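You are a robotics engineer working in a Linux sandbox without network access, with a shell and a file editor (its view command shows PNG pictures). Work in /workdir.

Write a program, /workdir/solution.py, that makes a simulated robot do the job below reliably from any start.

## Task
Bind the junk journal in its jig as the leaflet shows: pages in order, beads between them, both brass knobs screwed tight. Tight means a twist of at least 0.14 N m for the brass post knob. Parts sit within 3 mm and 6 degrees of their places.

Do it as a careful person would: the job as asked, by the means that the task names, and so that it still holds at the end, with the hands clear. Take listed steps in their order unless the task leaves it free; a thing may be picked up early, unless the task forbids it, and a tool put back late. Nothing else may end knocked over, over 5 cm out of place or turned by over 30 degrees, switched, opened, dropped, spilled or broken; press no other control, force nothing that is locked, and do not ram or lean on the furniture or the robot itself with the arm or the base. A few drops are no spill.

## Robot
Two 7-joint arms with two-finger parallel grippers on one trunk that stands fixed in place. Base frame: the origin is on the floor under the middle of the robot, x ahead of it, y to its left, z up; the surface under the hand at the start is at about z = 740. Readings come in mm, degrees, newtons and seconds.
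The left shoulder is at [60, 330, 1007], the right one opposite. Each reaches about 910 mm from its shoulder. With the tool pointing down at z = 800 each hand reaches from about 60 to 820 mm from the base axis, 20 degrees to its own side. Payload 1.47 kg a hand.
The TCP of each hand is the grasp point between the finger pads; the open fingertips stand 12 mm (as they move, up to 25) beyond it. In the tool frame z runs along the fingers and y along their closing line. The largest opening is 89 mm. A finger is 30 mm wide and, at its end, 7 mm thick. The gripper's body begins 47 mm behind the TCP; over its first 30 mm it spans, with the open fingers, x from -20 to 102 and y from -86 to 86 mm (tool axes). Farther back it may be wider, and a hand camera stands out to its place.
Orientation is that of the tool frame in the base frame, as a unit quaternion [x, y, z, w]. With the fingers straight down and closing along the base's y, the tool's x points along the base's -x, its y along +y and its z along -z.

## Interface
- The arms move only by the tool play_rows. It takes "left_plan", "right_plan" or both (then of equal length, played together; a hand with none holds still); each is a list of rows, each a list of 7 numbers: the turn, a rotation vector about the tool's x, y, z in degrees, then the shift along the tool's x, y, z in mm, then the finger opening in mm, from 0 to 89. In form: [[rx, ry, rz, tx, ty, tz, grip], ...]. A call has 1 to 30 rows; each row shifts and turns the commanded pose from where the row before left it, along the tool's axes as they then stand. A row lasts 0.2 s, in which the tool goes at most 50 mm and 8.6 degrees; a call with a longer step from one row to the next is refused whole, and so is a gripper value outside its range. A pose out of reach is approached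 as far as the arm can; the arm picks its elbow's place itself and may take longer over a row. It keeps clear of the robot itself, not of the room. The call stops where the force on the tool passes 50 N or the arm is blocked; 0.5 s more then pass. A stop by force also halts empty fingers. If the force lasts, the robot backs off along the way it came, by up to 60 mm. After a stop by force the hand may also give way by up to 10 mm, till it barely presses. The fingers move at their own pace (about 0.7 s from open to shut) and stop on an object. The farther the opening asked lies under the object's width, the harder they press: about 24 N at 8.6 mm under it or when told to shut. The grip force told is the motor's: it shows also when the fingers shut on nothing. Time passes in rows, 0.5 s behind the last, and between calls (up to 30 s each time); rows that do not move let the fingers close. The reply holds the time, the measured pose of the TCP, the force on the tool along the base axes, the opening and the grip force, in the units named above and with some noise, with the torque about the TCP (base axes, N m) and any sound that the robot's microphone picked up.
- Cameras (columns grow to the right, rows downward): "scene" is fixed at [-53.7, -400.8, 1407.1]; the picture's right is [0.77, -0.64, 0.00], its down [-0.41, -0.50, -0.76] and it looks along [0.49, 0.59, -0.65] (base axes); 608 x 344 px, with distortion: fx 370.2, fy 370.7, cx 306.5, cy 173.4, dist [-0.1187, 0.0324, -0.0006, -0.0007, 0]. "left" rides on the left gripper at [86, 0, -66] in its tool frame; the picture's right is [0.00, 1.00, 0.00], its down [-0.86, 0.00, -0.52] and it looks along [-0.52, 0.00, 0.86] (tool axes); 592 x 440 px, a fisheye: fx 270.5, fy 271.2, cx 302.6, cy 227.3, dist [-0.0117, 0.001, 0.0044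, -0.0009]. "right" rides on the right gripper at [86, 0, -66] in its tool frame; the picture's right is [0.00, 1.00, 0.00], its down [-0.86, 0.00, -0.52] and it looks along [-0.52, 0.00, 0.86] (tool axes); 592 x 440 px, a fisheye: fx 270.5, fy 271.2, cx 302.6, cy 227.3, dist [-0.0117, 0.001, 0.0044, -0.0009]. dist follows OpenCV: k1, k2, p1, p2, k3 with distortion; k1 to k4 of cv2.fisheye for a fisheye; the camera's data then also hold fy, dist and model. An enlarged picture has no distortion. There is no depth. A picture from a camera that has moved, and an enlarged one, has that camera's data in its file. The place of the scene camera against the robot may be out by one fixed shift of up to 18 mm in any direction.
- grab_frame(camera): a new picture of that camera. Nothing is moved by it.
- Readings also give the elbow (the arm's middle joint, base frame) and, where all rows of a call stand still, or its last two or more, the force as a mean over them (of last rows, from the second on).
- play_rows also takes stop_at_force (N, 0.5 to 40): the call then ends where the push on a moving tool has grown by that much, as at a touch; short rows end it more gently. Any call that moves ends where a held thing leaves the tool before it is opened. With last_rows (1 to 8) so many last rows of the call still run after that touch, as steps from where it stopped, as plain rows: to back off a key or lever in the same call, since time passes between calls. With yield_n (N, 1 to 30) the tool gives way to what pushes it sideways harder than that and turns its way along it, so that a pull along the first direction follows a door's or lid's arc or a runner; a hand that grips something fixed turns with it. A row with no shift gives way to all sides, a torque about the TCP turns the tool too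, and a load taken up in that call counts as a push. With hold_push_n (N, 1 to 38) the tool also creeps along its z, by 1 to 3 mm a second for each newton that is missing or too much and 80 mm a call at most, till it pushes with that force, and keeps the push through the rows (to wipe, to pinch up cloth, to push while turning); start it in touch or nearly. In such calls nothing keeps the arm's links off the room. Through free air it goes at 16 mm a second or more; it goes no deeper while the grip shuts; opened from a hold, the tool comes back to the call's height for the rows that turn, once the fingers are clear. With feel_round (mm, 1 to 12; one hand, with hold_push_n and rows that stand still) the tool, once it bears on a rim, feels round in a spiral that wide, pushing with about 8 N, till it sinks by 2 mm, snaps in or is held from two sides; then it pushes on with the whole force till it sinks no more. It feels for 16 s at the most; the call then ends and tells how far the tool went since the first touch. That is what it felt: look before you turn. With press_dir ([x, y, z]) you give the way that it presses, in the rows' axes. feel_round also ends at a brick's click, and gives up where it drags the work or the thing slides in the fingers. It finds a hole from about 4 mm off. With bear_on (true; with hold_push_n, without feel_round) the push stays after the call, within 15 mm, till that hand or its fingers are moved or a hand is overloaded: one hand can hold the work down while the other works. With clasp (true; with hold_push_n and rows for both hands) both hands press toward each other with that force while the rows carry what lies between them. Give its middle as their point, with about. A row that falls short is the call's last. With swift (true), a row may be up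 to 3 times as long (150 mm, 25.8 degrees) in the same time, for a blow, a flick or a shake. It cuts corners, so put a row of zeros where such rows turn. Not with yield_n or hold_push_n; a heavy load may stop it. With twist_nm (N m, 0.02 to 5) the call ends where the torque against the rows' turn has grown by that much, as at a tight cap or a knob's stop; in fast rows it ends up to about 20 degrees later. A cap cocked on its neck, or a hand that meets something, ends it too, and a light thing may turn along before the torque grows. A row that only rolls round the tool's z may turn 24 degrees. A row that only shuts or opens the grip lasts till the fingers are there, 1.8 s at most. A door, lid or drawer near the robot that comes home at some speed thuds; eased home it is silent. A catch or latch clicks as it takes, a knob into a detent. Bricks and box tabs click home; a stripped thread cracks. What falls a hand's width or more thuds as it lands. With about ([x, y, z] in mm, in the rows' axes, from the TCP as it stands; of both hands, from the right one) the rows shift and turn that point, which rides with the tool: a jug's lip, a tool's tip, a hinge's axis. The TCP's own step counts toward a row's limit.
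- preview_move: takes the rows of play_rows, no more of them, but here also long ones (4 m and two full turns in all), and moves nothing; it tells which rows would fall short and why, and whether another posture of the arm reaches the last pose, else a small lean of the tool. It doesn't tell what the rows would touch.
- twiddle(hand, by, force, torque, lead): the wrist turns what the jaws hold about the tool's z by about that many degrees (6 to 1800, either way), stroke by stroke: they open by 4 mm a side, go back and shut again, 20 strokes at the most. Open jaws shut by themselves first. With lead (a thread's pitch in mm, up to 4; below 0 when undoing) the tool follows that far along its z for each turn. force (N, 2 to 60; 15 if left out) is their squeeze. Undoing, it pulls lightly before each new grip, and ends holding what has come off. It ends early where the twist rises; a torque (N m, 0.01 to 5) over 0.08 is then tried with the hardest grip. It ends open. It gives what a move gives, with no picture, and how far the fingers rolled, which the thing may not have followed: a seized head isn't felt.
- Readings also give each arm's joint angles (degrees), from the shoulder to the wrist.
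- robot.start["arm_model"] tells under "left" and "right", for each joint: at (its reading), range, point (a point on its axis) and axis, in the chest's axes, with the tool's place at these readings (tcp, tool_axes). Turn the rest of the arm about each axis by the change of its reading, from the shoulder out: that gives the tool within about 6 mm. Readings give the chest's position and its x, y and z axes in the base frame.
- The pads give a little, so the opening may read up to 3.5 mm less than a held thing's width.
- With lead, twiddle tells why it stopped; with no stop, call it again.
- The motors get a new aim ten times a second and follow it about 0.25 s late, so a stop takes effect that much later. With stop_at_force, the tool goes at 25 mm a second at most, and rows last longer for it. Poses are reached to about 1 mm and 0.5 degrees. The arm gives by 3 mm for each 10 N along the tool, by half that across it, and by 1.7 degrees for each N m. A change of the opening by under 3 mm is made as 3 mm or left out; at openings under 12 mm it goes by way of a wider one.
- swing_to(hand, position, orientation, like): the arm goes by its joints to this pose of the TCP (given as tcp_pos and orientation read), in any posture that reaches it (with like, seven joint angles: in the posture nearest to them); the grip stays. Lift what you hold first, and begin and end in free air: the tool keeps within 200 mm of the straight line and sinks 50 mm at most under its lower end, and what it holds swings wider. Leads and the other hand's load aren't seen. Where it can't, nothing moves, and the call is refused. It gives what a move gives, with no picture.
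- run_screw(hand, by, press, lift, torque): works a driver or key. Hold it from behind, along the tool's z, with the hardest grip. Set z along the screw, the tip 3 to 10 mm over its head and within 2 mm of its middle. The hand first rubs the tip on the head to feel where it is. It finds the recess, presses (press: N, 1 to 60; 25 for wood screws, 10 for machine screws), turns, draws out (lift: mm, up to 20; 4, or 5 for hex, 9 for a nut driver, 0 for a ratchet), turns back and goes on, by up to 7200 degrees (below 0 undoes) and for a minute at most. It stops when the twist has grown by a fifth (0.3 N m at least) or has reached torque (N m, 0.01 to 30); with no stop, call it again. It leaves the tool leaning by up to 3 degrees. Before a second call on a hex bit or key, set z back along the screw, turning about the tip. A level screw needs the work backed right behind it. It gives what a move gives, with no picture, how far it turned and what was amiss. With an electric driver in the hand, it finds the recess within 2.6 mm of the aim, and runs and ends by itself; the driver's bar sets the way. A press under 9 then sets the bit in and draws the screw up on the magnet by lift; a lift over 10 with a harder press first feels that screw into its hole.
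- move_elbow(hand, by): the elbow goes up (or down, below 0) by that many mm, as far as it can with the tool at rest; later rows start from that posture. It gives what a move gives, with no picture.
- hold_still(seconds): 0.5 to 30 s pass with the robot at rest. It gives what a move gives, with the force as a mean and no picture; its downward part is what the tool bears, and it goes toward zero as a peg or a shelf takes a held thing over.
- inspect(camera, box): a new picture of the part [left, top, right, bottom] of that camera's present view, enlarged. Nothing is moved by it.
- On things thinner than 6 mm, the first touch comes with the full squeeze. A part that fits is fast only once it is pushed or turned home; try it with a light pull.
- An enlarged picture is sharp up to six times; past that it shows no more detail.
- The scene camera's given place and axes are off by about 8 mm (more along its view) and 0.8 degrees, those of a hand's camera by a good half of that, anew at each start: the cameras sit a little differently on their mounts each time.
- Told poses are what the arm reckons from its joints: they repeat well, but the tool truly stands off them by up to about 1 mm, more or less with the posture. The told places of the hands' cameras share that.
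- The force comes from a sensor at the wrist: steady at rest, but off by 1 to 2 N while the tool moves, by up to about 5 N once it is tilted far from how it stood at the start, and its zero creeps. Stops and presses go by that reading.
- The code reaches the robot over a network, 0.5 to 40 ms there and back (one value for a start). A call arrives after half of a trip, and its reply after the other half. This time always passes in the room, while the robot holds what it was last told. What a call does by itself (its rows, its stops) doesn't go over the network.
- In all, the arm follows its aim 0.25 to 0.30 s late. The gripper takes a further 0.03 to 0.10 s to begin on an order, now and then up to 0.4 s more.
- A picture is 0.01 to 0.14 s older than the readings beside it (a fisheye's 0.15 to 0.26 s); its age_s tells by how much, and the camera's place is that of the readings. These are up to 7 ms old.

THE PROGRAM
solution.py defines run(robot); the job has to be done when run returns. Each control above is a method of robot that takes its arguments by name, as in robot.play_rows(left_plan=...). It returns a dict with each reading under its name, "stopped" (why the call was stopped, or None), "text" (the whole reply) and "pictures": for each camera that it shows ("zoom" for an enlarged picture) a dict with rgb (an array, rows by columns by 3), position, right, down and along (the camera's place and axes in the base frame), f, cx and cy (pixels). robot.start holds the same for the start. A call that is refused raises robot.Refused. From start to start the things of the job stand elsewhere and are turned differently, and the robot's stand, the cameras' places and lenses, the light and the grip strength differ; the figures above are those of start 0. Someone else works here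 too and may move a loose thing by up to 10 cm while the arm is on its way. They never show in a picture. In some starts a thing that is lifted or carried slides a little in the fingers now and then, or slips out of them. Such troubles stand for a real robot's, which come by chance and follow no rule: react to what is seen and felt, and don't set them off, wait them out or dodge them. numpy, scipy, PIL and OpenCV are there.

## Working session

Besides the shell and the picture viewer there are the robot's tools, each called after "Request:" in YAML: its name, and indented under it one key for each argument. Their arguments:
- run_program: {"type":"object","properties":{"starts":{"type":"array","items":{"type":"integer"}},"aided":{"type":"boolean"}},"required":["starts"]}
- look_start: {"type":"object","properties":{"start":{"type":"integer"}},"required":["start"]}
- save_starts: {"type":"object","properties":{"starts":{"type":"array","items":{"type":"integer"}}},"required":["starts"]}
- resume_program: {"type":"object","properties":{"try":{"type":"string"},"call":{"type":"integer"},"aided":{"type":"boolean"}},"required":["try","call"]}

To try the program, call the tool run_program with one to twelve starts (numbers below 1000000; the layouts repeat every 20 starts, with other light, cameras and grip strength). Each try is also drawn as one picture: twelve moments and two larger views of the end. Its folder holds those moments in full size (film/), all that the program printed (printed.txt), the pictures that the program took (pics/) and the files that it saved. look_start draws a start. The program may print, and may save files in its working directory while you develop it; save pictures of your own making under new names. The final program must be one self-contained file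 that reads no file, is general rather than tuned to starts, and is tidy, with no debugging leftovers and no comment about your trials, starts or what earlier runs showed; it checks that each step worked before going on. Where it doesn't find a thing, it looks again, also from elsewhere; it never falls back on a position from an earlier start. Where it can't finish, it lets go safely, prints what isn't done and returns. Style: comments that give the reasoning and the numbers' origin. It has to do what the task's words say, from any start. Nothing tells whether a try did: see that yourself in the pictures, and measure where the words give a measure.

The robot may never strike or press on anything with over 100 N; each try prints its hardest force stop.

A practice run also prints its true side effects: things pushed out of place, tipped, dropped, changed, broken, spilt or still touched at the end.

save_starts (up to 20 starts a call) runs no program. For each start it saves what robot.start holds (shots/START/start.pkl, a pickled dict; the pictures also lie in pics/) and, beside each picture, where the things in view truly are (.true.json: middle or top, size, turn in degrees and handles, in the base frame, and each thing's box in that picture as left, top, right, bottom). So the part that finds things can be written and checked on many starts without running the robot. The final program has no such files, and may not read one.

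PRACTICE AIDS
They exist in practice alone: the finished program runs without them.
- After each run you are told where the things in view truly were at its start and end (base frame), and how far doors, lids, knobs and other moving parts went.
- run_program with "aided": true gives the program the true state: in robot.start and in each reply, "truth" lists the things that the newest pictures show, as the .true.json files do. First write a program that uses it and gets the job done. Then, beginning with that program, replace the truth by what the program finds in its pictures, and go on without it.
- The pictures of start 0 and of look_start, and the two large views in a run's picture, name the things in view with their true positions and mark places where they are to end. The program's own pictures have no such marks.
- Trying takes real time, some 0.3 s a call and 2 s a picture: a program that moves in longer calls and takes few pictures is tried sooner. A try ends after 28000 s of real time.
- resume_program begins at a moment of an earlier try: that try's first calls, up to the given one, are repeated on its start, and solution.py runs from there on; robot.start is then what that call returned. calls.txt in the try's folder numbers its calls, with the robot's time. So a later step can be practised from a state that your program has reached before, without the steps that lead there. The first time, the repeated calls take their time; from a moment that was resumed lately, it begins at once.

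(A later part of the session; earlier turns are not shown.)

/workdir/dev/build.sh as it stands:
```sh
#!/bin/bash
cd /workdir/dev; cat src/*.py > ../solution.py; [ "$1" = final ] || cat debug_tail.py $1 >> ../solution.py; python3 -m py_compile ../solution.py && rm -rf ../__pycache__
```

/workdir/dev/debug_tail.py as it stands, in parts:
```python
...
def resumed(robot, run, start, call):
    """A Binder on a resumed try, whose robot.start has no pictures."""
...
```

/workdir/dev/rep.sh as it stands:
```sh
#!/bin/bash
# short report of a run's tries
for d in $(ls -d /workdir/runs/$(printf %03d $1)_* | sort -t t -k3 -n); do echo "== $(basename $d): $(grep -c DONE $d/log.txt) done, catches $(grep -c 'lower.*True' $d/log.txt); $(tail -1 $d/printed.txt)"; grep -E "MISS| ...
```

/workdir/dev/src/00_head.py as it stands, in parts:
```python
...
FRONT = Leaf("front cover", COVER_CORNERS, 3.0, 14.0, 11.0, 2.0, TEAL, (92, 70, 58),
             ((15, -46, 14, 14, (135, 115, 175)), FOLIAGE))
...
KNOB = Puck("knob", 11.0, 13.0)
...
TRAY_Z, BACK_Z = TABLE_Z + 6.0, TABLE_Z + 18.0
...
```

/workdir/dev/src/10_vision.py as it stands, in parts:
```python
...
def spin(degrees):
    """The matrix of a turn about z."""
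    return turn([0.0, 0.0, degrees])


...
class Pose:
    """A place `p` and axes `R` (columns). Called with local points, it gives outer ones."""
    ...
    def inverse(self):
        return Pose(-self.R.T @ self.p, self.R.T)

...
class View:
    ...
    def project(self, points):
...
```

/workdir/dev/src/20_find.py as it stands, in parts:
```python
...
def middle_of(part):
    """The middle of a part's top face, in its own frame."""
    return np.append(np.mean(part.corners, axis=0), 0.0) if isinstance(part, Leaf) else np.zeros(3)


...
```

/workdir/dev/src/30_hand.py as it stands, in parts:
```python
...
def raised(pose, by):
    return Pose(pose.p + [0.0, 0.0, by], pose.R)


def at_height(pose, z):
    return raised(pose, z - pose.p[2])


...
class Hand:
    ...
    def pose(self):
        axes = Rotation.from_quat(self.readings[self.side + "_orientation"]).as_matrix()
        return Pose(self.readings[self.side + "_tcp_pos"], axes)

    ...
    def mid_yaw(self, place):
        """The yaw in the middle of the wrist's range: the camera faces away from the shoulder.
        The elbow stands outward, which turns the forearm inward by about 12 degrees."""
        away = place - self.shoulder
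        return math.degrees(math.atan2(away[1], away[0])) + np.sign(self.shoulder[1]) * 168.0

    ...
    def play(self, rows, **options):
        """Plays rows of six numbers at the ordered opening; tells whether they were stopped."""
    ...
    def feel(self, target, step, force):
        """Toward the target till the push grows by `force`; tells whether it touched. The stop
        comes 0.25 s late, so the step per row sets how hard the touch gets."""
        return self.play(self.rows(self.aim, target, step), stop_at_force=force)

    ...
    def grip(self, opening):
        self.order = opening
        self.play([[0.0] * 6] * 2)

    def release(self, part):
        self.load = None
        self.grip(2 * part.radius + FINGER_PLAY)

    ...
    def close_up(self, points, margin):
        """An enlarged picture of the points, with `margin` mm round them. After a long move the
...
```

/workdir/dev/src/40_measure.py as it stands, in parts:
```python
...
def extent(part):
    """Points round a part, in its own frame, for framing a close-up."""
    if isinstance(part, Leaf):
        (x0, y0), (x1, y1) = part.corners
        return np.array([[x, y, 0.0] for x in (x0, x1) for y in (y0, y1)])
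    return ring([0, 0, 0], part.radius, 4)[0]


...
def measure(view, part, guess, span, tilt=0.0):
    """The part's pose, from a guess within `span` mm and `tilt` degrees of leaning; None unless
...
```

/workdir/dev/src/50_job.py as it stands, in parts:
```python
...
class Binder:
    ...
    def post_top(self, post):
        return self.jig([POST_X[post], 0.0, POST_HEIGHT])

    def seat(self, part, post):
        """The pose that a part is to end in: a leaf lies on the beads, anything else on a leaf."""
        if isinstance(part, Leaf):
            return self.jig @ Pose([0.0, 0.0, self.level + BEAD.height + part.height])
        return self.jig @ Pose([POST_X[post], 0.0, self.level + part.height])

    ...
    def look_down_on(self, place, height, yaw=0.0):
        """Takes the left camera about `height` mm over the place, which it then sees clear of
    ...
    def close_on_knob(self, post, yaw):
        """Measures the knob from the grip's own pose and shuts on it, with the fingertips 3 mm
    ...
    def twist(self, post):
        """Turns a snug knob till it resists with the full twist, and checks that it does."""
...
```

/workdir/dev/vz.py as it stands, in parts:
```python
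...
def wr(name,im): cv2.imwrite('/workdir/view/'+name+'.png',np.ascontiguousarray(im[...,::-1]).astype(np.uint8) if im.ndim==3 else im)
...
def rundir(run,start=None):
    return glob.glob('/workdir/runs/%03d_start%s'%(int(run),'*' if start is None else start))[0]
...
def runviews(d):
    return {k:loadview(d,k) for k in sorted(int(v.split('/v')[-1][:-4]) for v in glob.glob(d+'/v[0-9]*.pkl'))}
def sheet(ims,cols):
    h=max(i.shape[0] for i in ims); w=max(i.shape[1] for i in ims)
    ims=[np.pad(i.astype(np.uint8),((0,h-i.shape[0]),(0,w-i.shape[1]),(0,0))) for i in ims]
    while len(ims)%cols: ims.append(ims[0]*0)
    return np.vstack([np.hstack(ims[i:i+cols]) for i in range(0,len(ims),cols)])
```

```bash
cd /workdir/dev; ./rep.sh 43
```

```text
== 043_start1: 21 done, catches 3; The journal is bound and both knobs are tight.
#83 MISS bead 2 under the cream page the bead is no longer where it was
#479 MISS knob 1 the knob is no longer where it was
== 043_start2: 21 done, catches 0; The journal is bound and both knobs are tight.
#56 MISS bead 1 under the cream page the bead is no longer where it was
#642 STOP stopped in row 2 (left hand): the force on the tool passed its limit at 50 N (the readings are from after the stop); the commanded pose is now the measured one
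== 043_start3: 16 done, catches 0; Not done: bead 2 under the front cover, and all that comes after it.
#223 STOP stopped in row 11 (left hand): the held thing left the tool; the commanded pose is now the measured one
#223 SOUND heard: thud
#223 AGAIN the bead slipped out of the fingers
#223 MISS bead 1 under the blue page the bead slipped out of the fingers
#431 MISS bead 2 under the front cover no loose bead is to be seen
#470 MISS bead 2 under the front cover no loose bead is to be seen
#505 MISS bead 2 under the front cover no loose bead is to be seen
#542 MISS bead 2 under the front cover no loose bead is to be seen
== 043_start4: 21 done, catches 0; The journal is bound and both knobs are tight.
#387 STOP stopped in row 12 (left hand): the held thing left the tool; the commanded pose is now the measured one
#387 AGAIN the bead slipped out of the fingers
#387 MISS bead 1 under the front cover the bead slipped out of the fingers
#748 STOP stopped in row 2 (left hand): the force on the tool passed its limit at 50 N (the readings are from after the stop); the commanded pose is now the measured one
== 043_start5: 21 done, catches 5; The journal is bound and both knobs are tight.
== 043_start7: 21 done, catches 3; The journal is bound and both knobs are tight.
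```

```bash
cd /workdir; sed -n '632,648p' runs/043_start2/poses.txt | cut -c1-220; grep -A30 "DONE knob 2" runs/043_start2/log.txt | cut -c1-160; echo; sed -n '742,751p' runs/043_start4/poses.txt | cut -c1-220; echo; sed -n '220,225p' runs/043_start3/poses.txt | cut -c1-200;  sed -n '385,389p' runs/043_start4/poses.txt | cut -c1-200; grep -A14 "DONE bead 1 under the front" runs/043_start3/log.txt | cut -c1-170
```

```text
632 play_rows left 1139.3 [401.7 281.6 842.5] 159.9 30.0 [45.1, -14.6, -38.0, 151.9, -14.0, 40.7, -1.5] [0.4, 0.2, 0.6] [-0.04, 0.06, 0.01]
633 play_rows left 1140.5 [401.6 281.5 842.5] 159.9 30.0 [45.0, -14.7, -37.9, 152.0, -14.0, 40.6, -1.5] [0.3, 0.3, 0.7] [-0.05, 0.06, 0.0]
634 move_elbow left 1141.3 [401.6 281.5 842.5] 159.9 30.0 [45.0, -14.7, -37.9, 152.0, -14.0, 40.6, -1.5] [0.4, 0.2, 0.7] [-0.04, 0.07, 0.0]
635 hold_still left 1142.8 [401.6 281.5 842.5] 159.9 30.0 [45.0, -14.7, -37.9, 152.0, -14.0, 40.6, -1.5] [0.3, 0.3, 0.7] [-0.05, 0.06, 0.0]
636 inspect left None [401.6 281.5 842.5] 159.9 30.0 [45.0, -14.7, -37.9, 152.0, -14.0, 40.6, -1.5] [0.3, 0.3, 0.7] [-0.05, 0.06, 0.0]
637 play_rows left 1144.0 [400.9 281.9 842.6] 159.9 30.0 [44.8, -15.1, -38.1, 152.4, -14.1, 40.2, -1.7] [0.4, 0.2, 0.5] [-0.02, 0.06, 0.0]
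638 play_rows left 1145.6 [401.  282.  842.7] 159.9 21.7 [44.8, -15.1, -38.1, 152.4, -14.1, 40.2, -1.7] [0.6, 0.3, 0.6] [-0.04, 0.08, 0.0]
639 play_rows left 1148.8 [401.1 282.4 842.6] 143.8 21.7 [46.8, -15.5, -40.2, 152.3, -14.9, 40.4, -17.1] [0.1, -0.4, 0.7] [-0.02, 0.05, -0.09]
640 play_rows left 1149.9 [401.1 282.4 842.6] 144.4 30.4 [46.7, -15.5, -40.1, 152.3, -14.9, 40.4, -16.7] [0.3, 0.1, 0.6] [-0.02, 0.05, -0.01]
641 play_rows left 1153.4 [401.7 282.6 839.1] 144.4 30.4 [46.9, -14.6, -40.4, 152.4, -14.4, 39.6, -17.0] [-0.6, 0.4, 3.8] [-0.01, 0.1, -0.01]
642 play_rows left 1155.1 [401.3 282.4 839.9] 144.4 21.7 [46.7, -14.8, -40.2, 152.4, -14.6, 39.8, -16.8] [-0.6, 0.3, 1.0] [0.01, 0.11, 0.01]
643 play_rows left 1156.4 [401.8 282.  839.7] 132.6 21.7 [48.3, -15.0, -41.8, 152.2, -15.0, 39.8, -28.3] [0.3, -2.1, 2.9] [-0.05, 0.07, 0.04]
644 play_rows left 1157.5 [401.7 282.2 839.3] 132.6 29.6 [48.3, -14.9, -41.8, 152.3, -15.0, 39.8, -28.3] [-0.6, 0.3, 2.7] [-0.01, 0.04, 0.03]
645 move_elbow left 1158.4 [401.7 282.1 839.3] 132.6 29.6 [48.3, -14.9, -41.8, 152.3, -15.0, 39.8, -28.3] [-0.6, 0.5, 2.6] [0.0, 0.05, 0.02]
646 play_rows left 1160.3 [461.8 281.9 863.7] 161.0 29.6 [46.7, -4.6, -39.7, 139.5, -4.7, 44.0, -8.5] [0.2, 0.1, 0.5] [-0.02, 0.03, -0.01]
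647 move_elbow left 1161.1 [461.8 281.9 863.6] 161.0 29.6 [46.7, -4.6, -39.7, 139.5, -4.7, 44.0, -8.5] [0.2, 0.1, 0.4] [-0.04, 0.03, 0.01]
648 play_rows left 1163.8 [461.4 282.5 842.4] 161.0 29.6 [46.6, -0.9, -39.9, 140.4, -1.0, 40.5, -11.6] [0.4, 0.2, 0.8] [-0.04, 0.08, 0.0]
#628 DONE knob 2 1131.70 [98.1, -45.8, -86.9, 136.7, -54.7, 61.0, -31.5] 
#636   measure knob [ 0.2   1.14 -2.42  0.    0.    0.  ] [0.98 0.86]
#639 twist 0.20 -0.00 True 16.07 [0.1, -0.4, 0.7] [-0.02, 0.05, -0.09]
#641 pressed [ 0.07  0.29 12.1 ] [-0.6, 0.4, 3.8]
#642 STOP stopped in row 2 (left hand): the force on the tool passed its limit at 50 N (the readings are from after the stop); the commanded pose is now the mea
#652   measure knob [-0.57 -1.65 -2.26  0.    0.    0.  ] [1.   0.69]
#655 twist 0.20 -0.00 True 45.40 [0.4, 0.3, 0.2] [-0.04, 0.07, -0.08]
#657 pressed [ 0.34 -0.15 12.2 ] [-0.5, 0.4, 3.3]
#668   measure knob [-0.    2.13 -2.38  0.    0.    0.  ] [0.97 0.8 ]
#671 twist 0.20 -0.01 True 17.89 [0.1, -0.5, 0.5] [-0.02, 0.04, -0.09]
#680   measure knob [ 0.04 -2.   -2.19  0.    0.    0.  ] [1.   0.78]
#683 twist 0.20 -0.01 True 7.60 [0.4, 0.0, 0.6] [0.03, 0.08, -0.1]
#684 DONE tightening the knobs 1215.00 [35.9, -1.2, -29.1, 141.0, -0.4, 39.8, -19.2] 

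742 play_rows left 1346.1 [497.2 127.2 842.5] 143.1 21.6 [24.1, 12.0, 0.6, 124.2, 0.3, 43.6, -12.4] [0.0, 0.4, 0.0] [-0.04, 0.0, 0.02]
743 play_rows left 1349.7 [496.9 126.3 842.6] 123.2 21.6 [22.0, 12.0, 3.0, 124.2, -0.6, 43.7, -31.4] [-0.3, -0.2, 0.0] [-0.02, 0.0, -0.05]
744 play_rows left 1350.9 [497.  127.2 842.5] 123.2 30.4 [22.0, 12.0, 2.9, 124.2, -0.6, 43.7, -31.5] [-0.1, 0.2, -0.1] [-0.02, -0.02, 0.02]
745 play_rows left 1354.5 [497.9 127.  838.8] 123.2 30.4 [22.0, 12.6, 2.9, 124.2, -0.7, 43.1, -31.5] [-1.5, 1.0, 4.1] [0.0, 0.02, -0.01]
746 play_rows left 1355.8 [497.3 127.  839.2] 123.2 21.6 [22.0, 12.4, 2.9, 124.3, -0.7, 43.1, -31.5] [-1.4, 0.7, 4.8] [0.04, 0.1, 0.02]
747 play_rows left 1357.2 [497.4 127.  839.2] 111.3 21.6 [20.6, 12.5, 4.4, 124.3, -1.1, 43.2, -43.1] [-1.0, 0.4, 2.9] [-0.03, 0.01, 0.07]
748 play_rows left 1358.7 [497.  127.1 838.8] 111.3 30.4 [20.6, 12.5, 4.4, 124.3, -1.1, 43.1, -43.0] [0.4, 0.2, 0.7] [0.0, 0.06, 0.03]
749 play_rows left 1360.9 [557.5 126.8 864.4] 145.4 30.4 [22.2, 19.2, 0.0, 109.8, 0.1, 50.9, -12.4] [0.1, 0.1, 0.2] [0.0, 0.02, 0.02]
750 play_rows left 1363.6 [557.2 126.7 842.2] 145.9 30.4 [22.2, 21.2, 0.0, 110.9, 0.1, 47.9, -11.9] [0.1, 0.2, 0.4] [-0.03, 0.0, 0.02]
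751 play_rows left 1364.8 [557.1 126.8 842.4] 145.9 30.4 [22.2, 21.2, 0.0, 110.9, 0.1, 47.8, -11.9] [-0.3, 0.5, 0.0] [-0.06, -0.04, 0.02]

220 play_rows left 351.4 [319.5  10.2 777.3] 20.2 26.9 [47.8, 10.1, 3.0, 140.9, -0.7, 29.2, -108.4] [0.5, -0.3, -0.2] [0.04, 0.09, -0.01]
221 play_rows left 353.2 [319.6  10.2 772.5] 19.7 26.9 [47.7, 10.7, 3.1, 141.4, -1.0, 27.7, -108.7] [0.7, -0.2, -0.2] [0.03, 0.13, -0.01]
222 play_rows left 354.4 [319.5  10.2 772.4] 19.7 17.6 [47.7, 10.7, 3.1, 141.4, -1.0, 27.7, -108.7] [0.7, -0.4, -0.1] [0.06, 0.11, -0.01]
223 play_rows left 356.9 [426.9 174.9 864.5] 19.9 9.6 [33.2, -4.8, -10.4, 140.6, -0.9, 44.1, -136.5] [1.0, -0.3, -0.3] [0.05, 0.14, -0.02]
224 play_rows right 358.1 [ 309.8 -400.4 1097. ] -43.4 89.0 [3.8, -43.6, -11.9, 130.9, -8.2, 91.9, -141.8] [0.6, -0.1, -0.3] [0.04, 0.06, 0.02]
225 play_rows left 359.3 [426.8 174.7 864.4] 20.0 9.6 [33.2, -4.8, -10.3, 140.7, -1.2, 44.0, -136.2] [0.6, -0.2, -0.2] [0.03, 0.1, -0.01]
385 play_rows left 633.3 [ 387.8 -254.   771. ] 19.8 26.9 [57.4, 52.7, 5.1, 71.2, -5.2, 55.9, -96.8] [0.0, 0.5, 0.3] [-0.08, 0.0, 0.01]
386 play_rows left 634.5 [ 387.6 -254.2  771.9] 19.8 18.9 [57.4, 52.6, 5.1, 71.2, -5.2, 56.0, -96.8] [0.2, 0.2, 0.0] [-0.02, 0.02, 0.01]
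387 play_rows left 637.4 [449.9 -61.4 862.6] 19.8 9.6 [42.0, 21.8, 3.5, 106.4, -1.7, 51.4, -113.9] [0.3, 0.5, -0.1] [-0.05, 0.03, 0.02]
388 play_rows right 638.6 [ 310.7 -499.2 1096.7] 17.9 26.9 [-41.5, -33.9, 5.2, 126.0, 2.8, 87.8, 124.7] [0.4, -1.2, 0.1] [0.18, 0.06, -0.01]
389 play_rows left 639.7 [449.9 -61.4 863.8] 19.8 9.6 [41.9, 21.7, 3.5, 106.3, -1.8, 51.6, -113.9] [-0.1, 0.0, 0.2] [0.01, -0.01, 0.01]
#412 DONE bead 1 under the front cover 673.00 [18.4, -4.4, -5.5, 130.9, -0.4, 53.2, -146.8] 
#414   guess bead []
#416   guess bead []
#418   guess bead []
#420   guess bead []
#422   guess bead []
#424   guess bead []
#426   guess bead []
#428   guess bead []
#431   guess bead []
#431 MISS bead 2 under the front cover no loose bead is to be seen
#439   measure bead [-0.59 -0.49 -5.11  0.    0.    0.  ] [0.82 0.   0.   0.  ]
#442   measure bead [ 0.77 -0.32 -6.64  0.    0.    0.  ] [0.85 0.   0.   0.  ]
#445   measure bead [ 0.13  0.57 -7.64  0.    0.    0.  ] [0.78 0.   0.   0.  ]
#448   posts [ 0.15 -0.29  0.    0.    0.    0.06] [0.69 0.92 1.   1.  ]
```

```bash
cd /workdir/dev; cat > t.py <<'E'
from vz import *
d=rundir(43,3); V=runviews(d)
ims=[]
for k in (414,416,418,420):
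    v=V[k]; im=v.rgb.copy(); uv=v.project(np.array([258,74,749.])).astype(int); cv2.circle(im,tuple(uv.tolist()),25,(255,0,0),1); ims.append(im)
wr('a',sheet(ims,2))
E
python3 t.py
```

```text
(no output)
```

View /workdir/view/a.png

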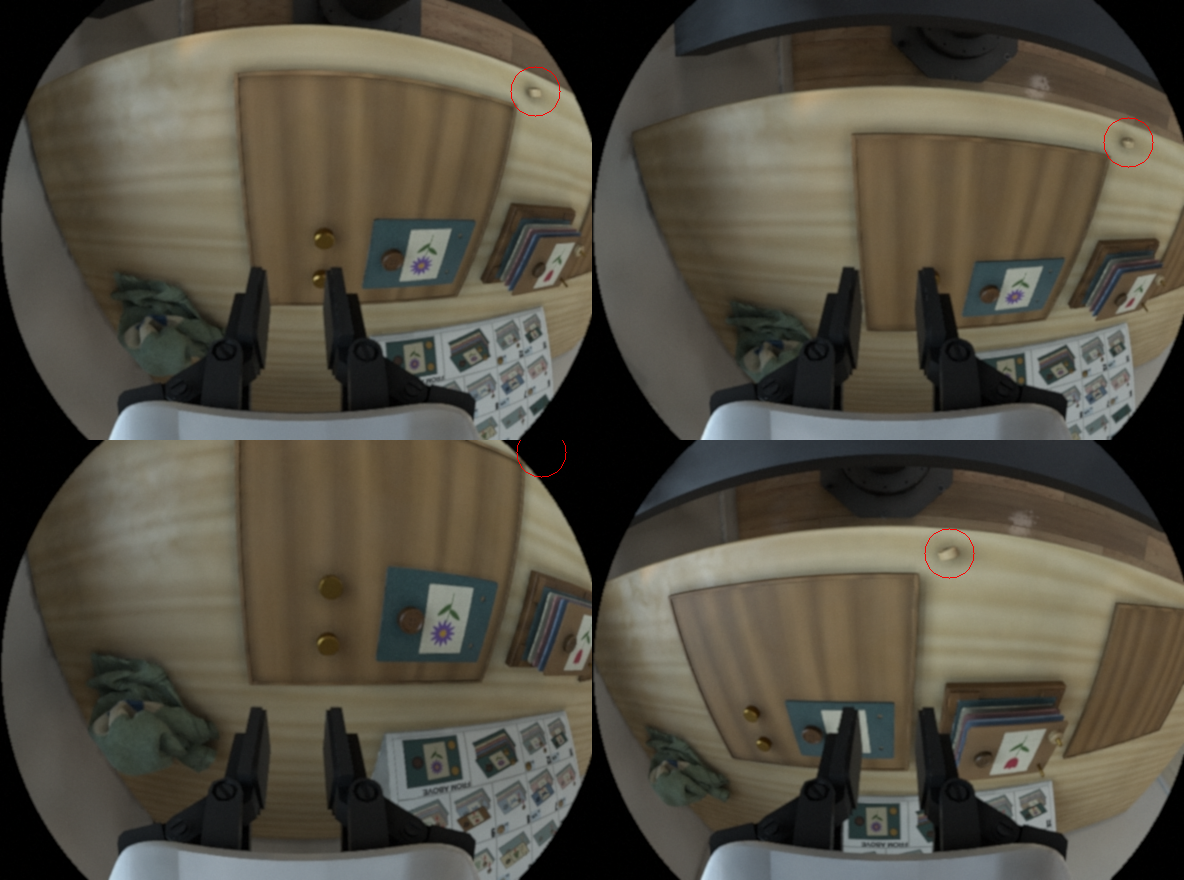

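```bash
cd /workdir/dev; grep "DONE knob\|DONE the front" ../runs/043_start4/log.txt | cut -c1-60; cat > x_a.py <<'E'

def run(robot):
    b = resumed(robot, 43, 4, 733); h = b.left; h.order = 30.0
    def cover(tag):
        b.look_down_on(b.jig([0, -40, 56]), 170.0, 270.0)
        g = b.jig @ Pose([0, 0, 56.0])
        v = h.close_up(g(extent(FRONT)), 10.0)
        c = measure(v, FRONT, g, 4.0, 1.0)
        k = [measure(v, KNOB, b.seat(KNOB, i), 4.0) for i in (0, 1)]
        d = k[1].p - k[0].p
        J = Pose((k[0].p + k[1].p) / 2, spin(math.degrees(math.atan2(d[1], d[0]))))
        r = J.inverse() @ c
        T = robot.grab_frame(camera='left')['truth']; T = T if isinstance(T, list) else T['things']
        print(tag, 'middle off', np.round(r(middle_of(FRONT)) - middle_of(FRONT), 2), 'origin', np.round(r.p, 2), 'yaw %.2f' % r.yaw, 'jig yaw %.2f' % J.yaw, [t['yaw'] for t in sorted(T, key=lambda t: t['centre'][0]) if 'knob' in t['name']])
        b.jig = at_height(J, BACK_Z)
    def st(tag): print('  ', tag, np.round(h.pose.p[2], 1), h.readings['left_force'], h.readings['left_wrist_torque'], h.readings['stopped'])
    cover('snug')
    for post in (0, 1): b.twist(post)
    cover('twisted')
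    for post in (0, 1): b.twist(post)
    cover('twisted again')
    for post in (0, 1):
        b.close_on_knob(post, h.mid_yaw(b.post_top(post))); h.release(KNOB)
        h.feel(raised(h.aim, -6.0), 0.5, 2.0); st('touch')
        h.play([[0.0] * 6] * 2); st('rest')
        h.play([[0, 0, 0, 0, 0, -0.5], [0.0] * 6]); st('up')
        h.grip(13.0); st('grip')
        h.play([[0.0] * 6] * 10, hold_push_n=6.0); st('push')
        for i in range(3):
            h.play([[0, 0, 2.0, 0, 0, 0]] * 3, hold_push_n=6.0); st('turn')
        h.play([[0, 0, 0, 0, 0, -2.0], [0.0] * 6]); st('up')
        h.release(KNOB); st('open')
        cover('nipped %d' % post)
    for post in (0, 1): b.twist(post)
    cover('checked')
E
./build.sh x_a.py
```

```text
#519 DONE the front cover 870.10 [37.3, 17.3, -5.5, 103.3, 2
#630 DONE knob 1 1107.30 [35.5, 12.7, -10.7, 123.6, 3.9, 44.
#735 DONE knob 2 1334.90 [17.4, 21.2, 5.2, 111.1, -2.7, 47.6
```

```bash
cd /workdir/dev; ls; cat x_a.py; cat build.sh; cat debug_tail.py; wc -l src/*
```

```text
base.py
build.sh
bundle.py
cam.py
debug_tail.py
geo.py
geo2.py
mk.sh
mount0.pkl
plot.py
rep.sh
sheet.py
src
t.py
t_find.py
vz.py
x_a.py
x_id.py

def run(robot):
    b = resumed(robot, 43, 4, 733); h = b.left; h.order = 30.0
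    def cover(tag):
        b.look_down_on(b.jig([0, -40, 56]), 170.0, 270.0)
        g = b.jig @ Pose([0, 0, 56.0])
        v = h.close_up(g(extent(FRONT)), 10.0)
        c = measure(v, FRONT, g, 4.0, 1.0)
        k = [measure(v, KNOB, b.seat(KNOB, i), 4.0) for i in (0, 1)]
        d = k[1].p - k[0].p
        J = Pose((k[0].p + k[1].p) / 2, spin(math.degrees(math.atan2(d[1], d[0]))))
        r = J.inverse() @ c
        T = robot.grab_frame(camera='left')['truth']; T = T if isinstance(T, list) else T['things']
        print(tag, 'middle off', np.round(r(middle_of(FRONT)) - middle_of(FRONT), 2), 'origin', np.round(r.p, 2), 'yaw %.2f' % r.yaw, 'jig yaw %.2f' % J.yaw, [t['yaw'] for t in sorted(T, key=lambda t: t['centre'][0]) if 'knob' in t['name']])
        b.jig = at_height(J, BACK_Z)
    def st(tag): print('  ', tag, np.round(h.pose.p[2], 1), h.readings['left_force'], h.readings['left_wrist_torque'], h.readings['stopped'])
    cover('snug')
    for post in (0, 1): b.twist(post)
    cover('twisted')
    for post in (0, 1): b.twist(post)
    cover('twisted again')
    for post in (0, 1):
        b.close_on_knob(post, h.mid_yaw(b.post_top(post))); h.release(KNOB)
        h.feel(raised(h.aim, -6.0), 0.5, 2.0); st('touch')
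        h.play([[0.0] * 6] * 2); st('rest')
        h.play([[0, 0, 0, 0, 0, -0.5], [0.0] * 6]); st('up')
        h.grip(13.0); st('grip')
        h.play([[0.0] * 6] * 10, hold_push_n=6.0); st('push')
        for i in range(3):
            h.play([[0, 0, 2.0, 0, 0, 0]] * 3, hold_push_n=6.0); st('turn')
        h.play([[0, 0, 0, 0, 0, -2.0], [0.0] * 6]); st('up')
        h.release(KNOB); st('open')
        cover('nipped %d' % post)
    for post in (0, 1): b.twist(post)
    cover('checked')
#!/bin/bash
cd /workdir/dev; cat src/*.py > ../solution.py; [ "$1" = final ] || cat debug_tail.py $1 >> ../solution.py; python3 -m py_compile ../solution.py && rm -rf ../__pycache__


# ===== development only =====
import pickle as _pk, time as _time, glob as _glob
_n = [0]
_PARTS = {p.name: p for p in (*LEAVES, BACK, BEAD, KNOB)}
def trace_log(*a):
    def f(x):
        if isinstance(x, np.ndarray): return np.array2string(x, precision=2, suppress_small=True, max_line_width=300)
        if isinstance(x, float): return '%.2f' % x
        if isinstance(x, Binder):
            _pk.dump(dict(mount=(x.left.mount.p, x.left.mount.R), jig=x.jig and (x.jig.p, x.jig.R), level=x.level, top=x.top_leaf.name, border=x.border,
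                          seen={k.name: v for k, v in x.last_seen.items()}), open('s%03d.pkl' % _n[0], 'wb'))
            return ''
        return str(x)
    with open('log.txt', 'a') as o: print('#%d' % _n[0], *map(f, a), file=o)
_call = Hand.call
def _logged(self, control, **arguments):
    _n[0] += 1
    reply = _call(self, control, **arguments)
    with open('poses.txt', 'a') as o:
        print(_n[0], control, self.side, reply.get('t'), np.round(self.pose.p, 1), round(self.pose.yaw, 1), self.opening, self.joints, self.readings[self.side + '_force'], self.readings[self.side + '_wrist_torque'], file=o)
    if reply.get('pictures'):
        pic = list(reply['pictures'].values())[0]
        _pk.dump(dict(rgb=cv2.imencode('.png', pic['rgb'])[1], lens={k: v for k, v in pic.items() if k != 'rgb'}, tool=(self.pose.p, self.pose.R), opening=self.opening, mount=(self.mount.p, self.mount.R)), open('v%03d.pkl' % _n[0], 'wb'))
    if reply.get('stopped') and 'as much as was asked' not in reply['stopped'] and 'torque grew' not in reply['stopped']: trace_log('STOP', reply['stopped'])
    for line in reply['text'].split('\n'):
        if any(w in line for w in ('sound', 'hear', 'thud', 'click', 'crack')): trace_log('SOUND', line)
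        elif ('out of reach' in line or 'short' in line) and control == 'play_rows': trace_log('SHORT', line)
    return reply
Hand.call = _logged
def resumed(robot, run, start, call):
    """A Binder on a resumed try, whose robot.start has no pictures."""
    s0 = _pk.load(open('/workdir/shots/%d/start.pkl' % start, 'rb'))
    class P:
        def __getattr__(self, n): return getattr(robot, n)
    p = P(); p.start = s0
    b = Binder(p)
    b.left.readings.update({k: v for k, v in robot.start.items() if k != 'pictures'})
    for h in (b.left, b.right):
        h.aim = h.pose; h.order = h.opening
    d = _pk.load(open('/workdir/runs/%03d_start%d/s%03d.pkl' % (run, start, call), 'rb'))
    b.left.mount = Pose(*d['mount']); b.jig = d['jig'] and Pose(*d['jig']); b.level = d['level']; b.top_leaf = _PARTS[d['top']]; b.border = d['border']
    b.last_seen = {_PARTS[k]: v for k, v in d['seen'].items()}
    return b
  110 src/00_head.py
  347 src/10_vision.py
  121 src/20_find.py
  219 src/30_hand.py
  106 src/40_measure.py
  544 src/50_job.py
 1447 total
```

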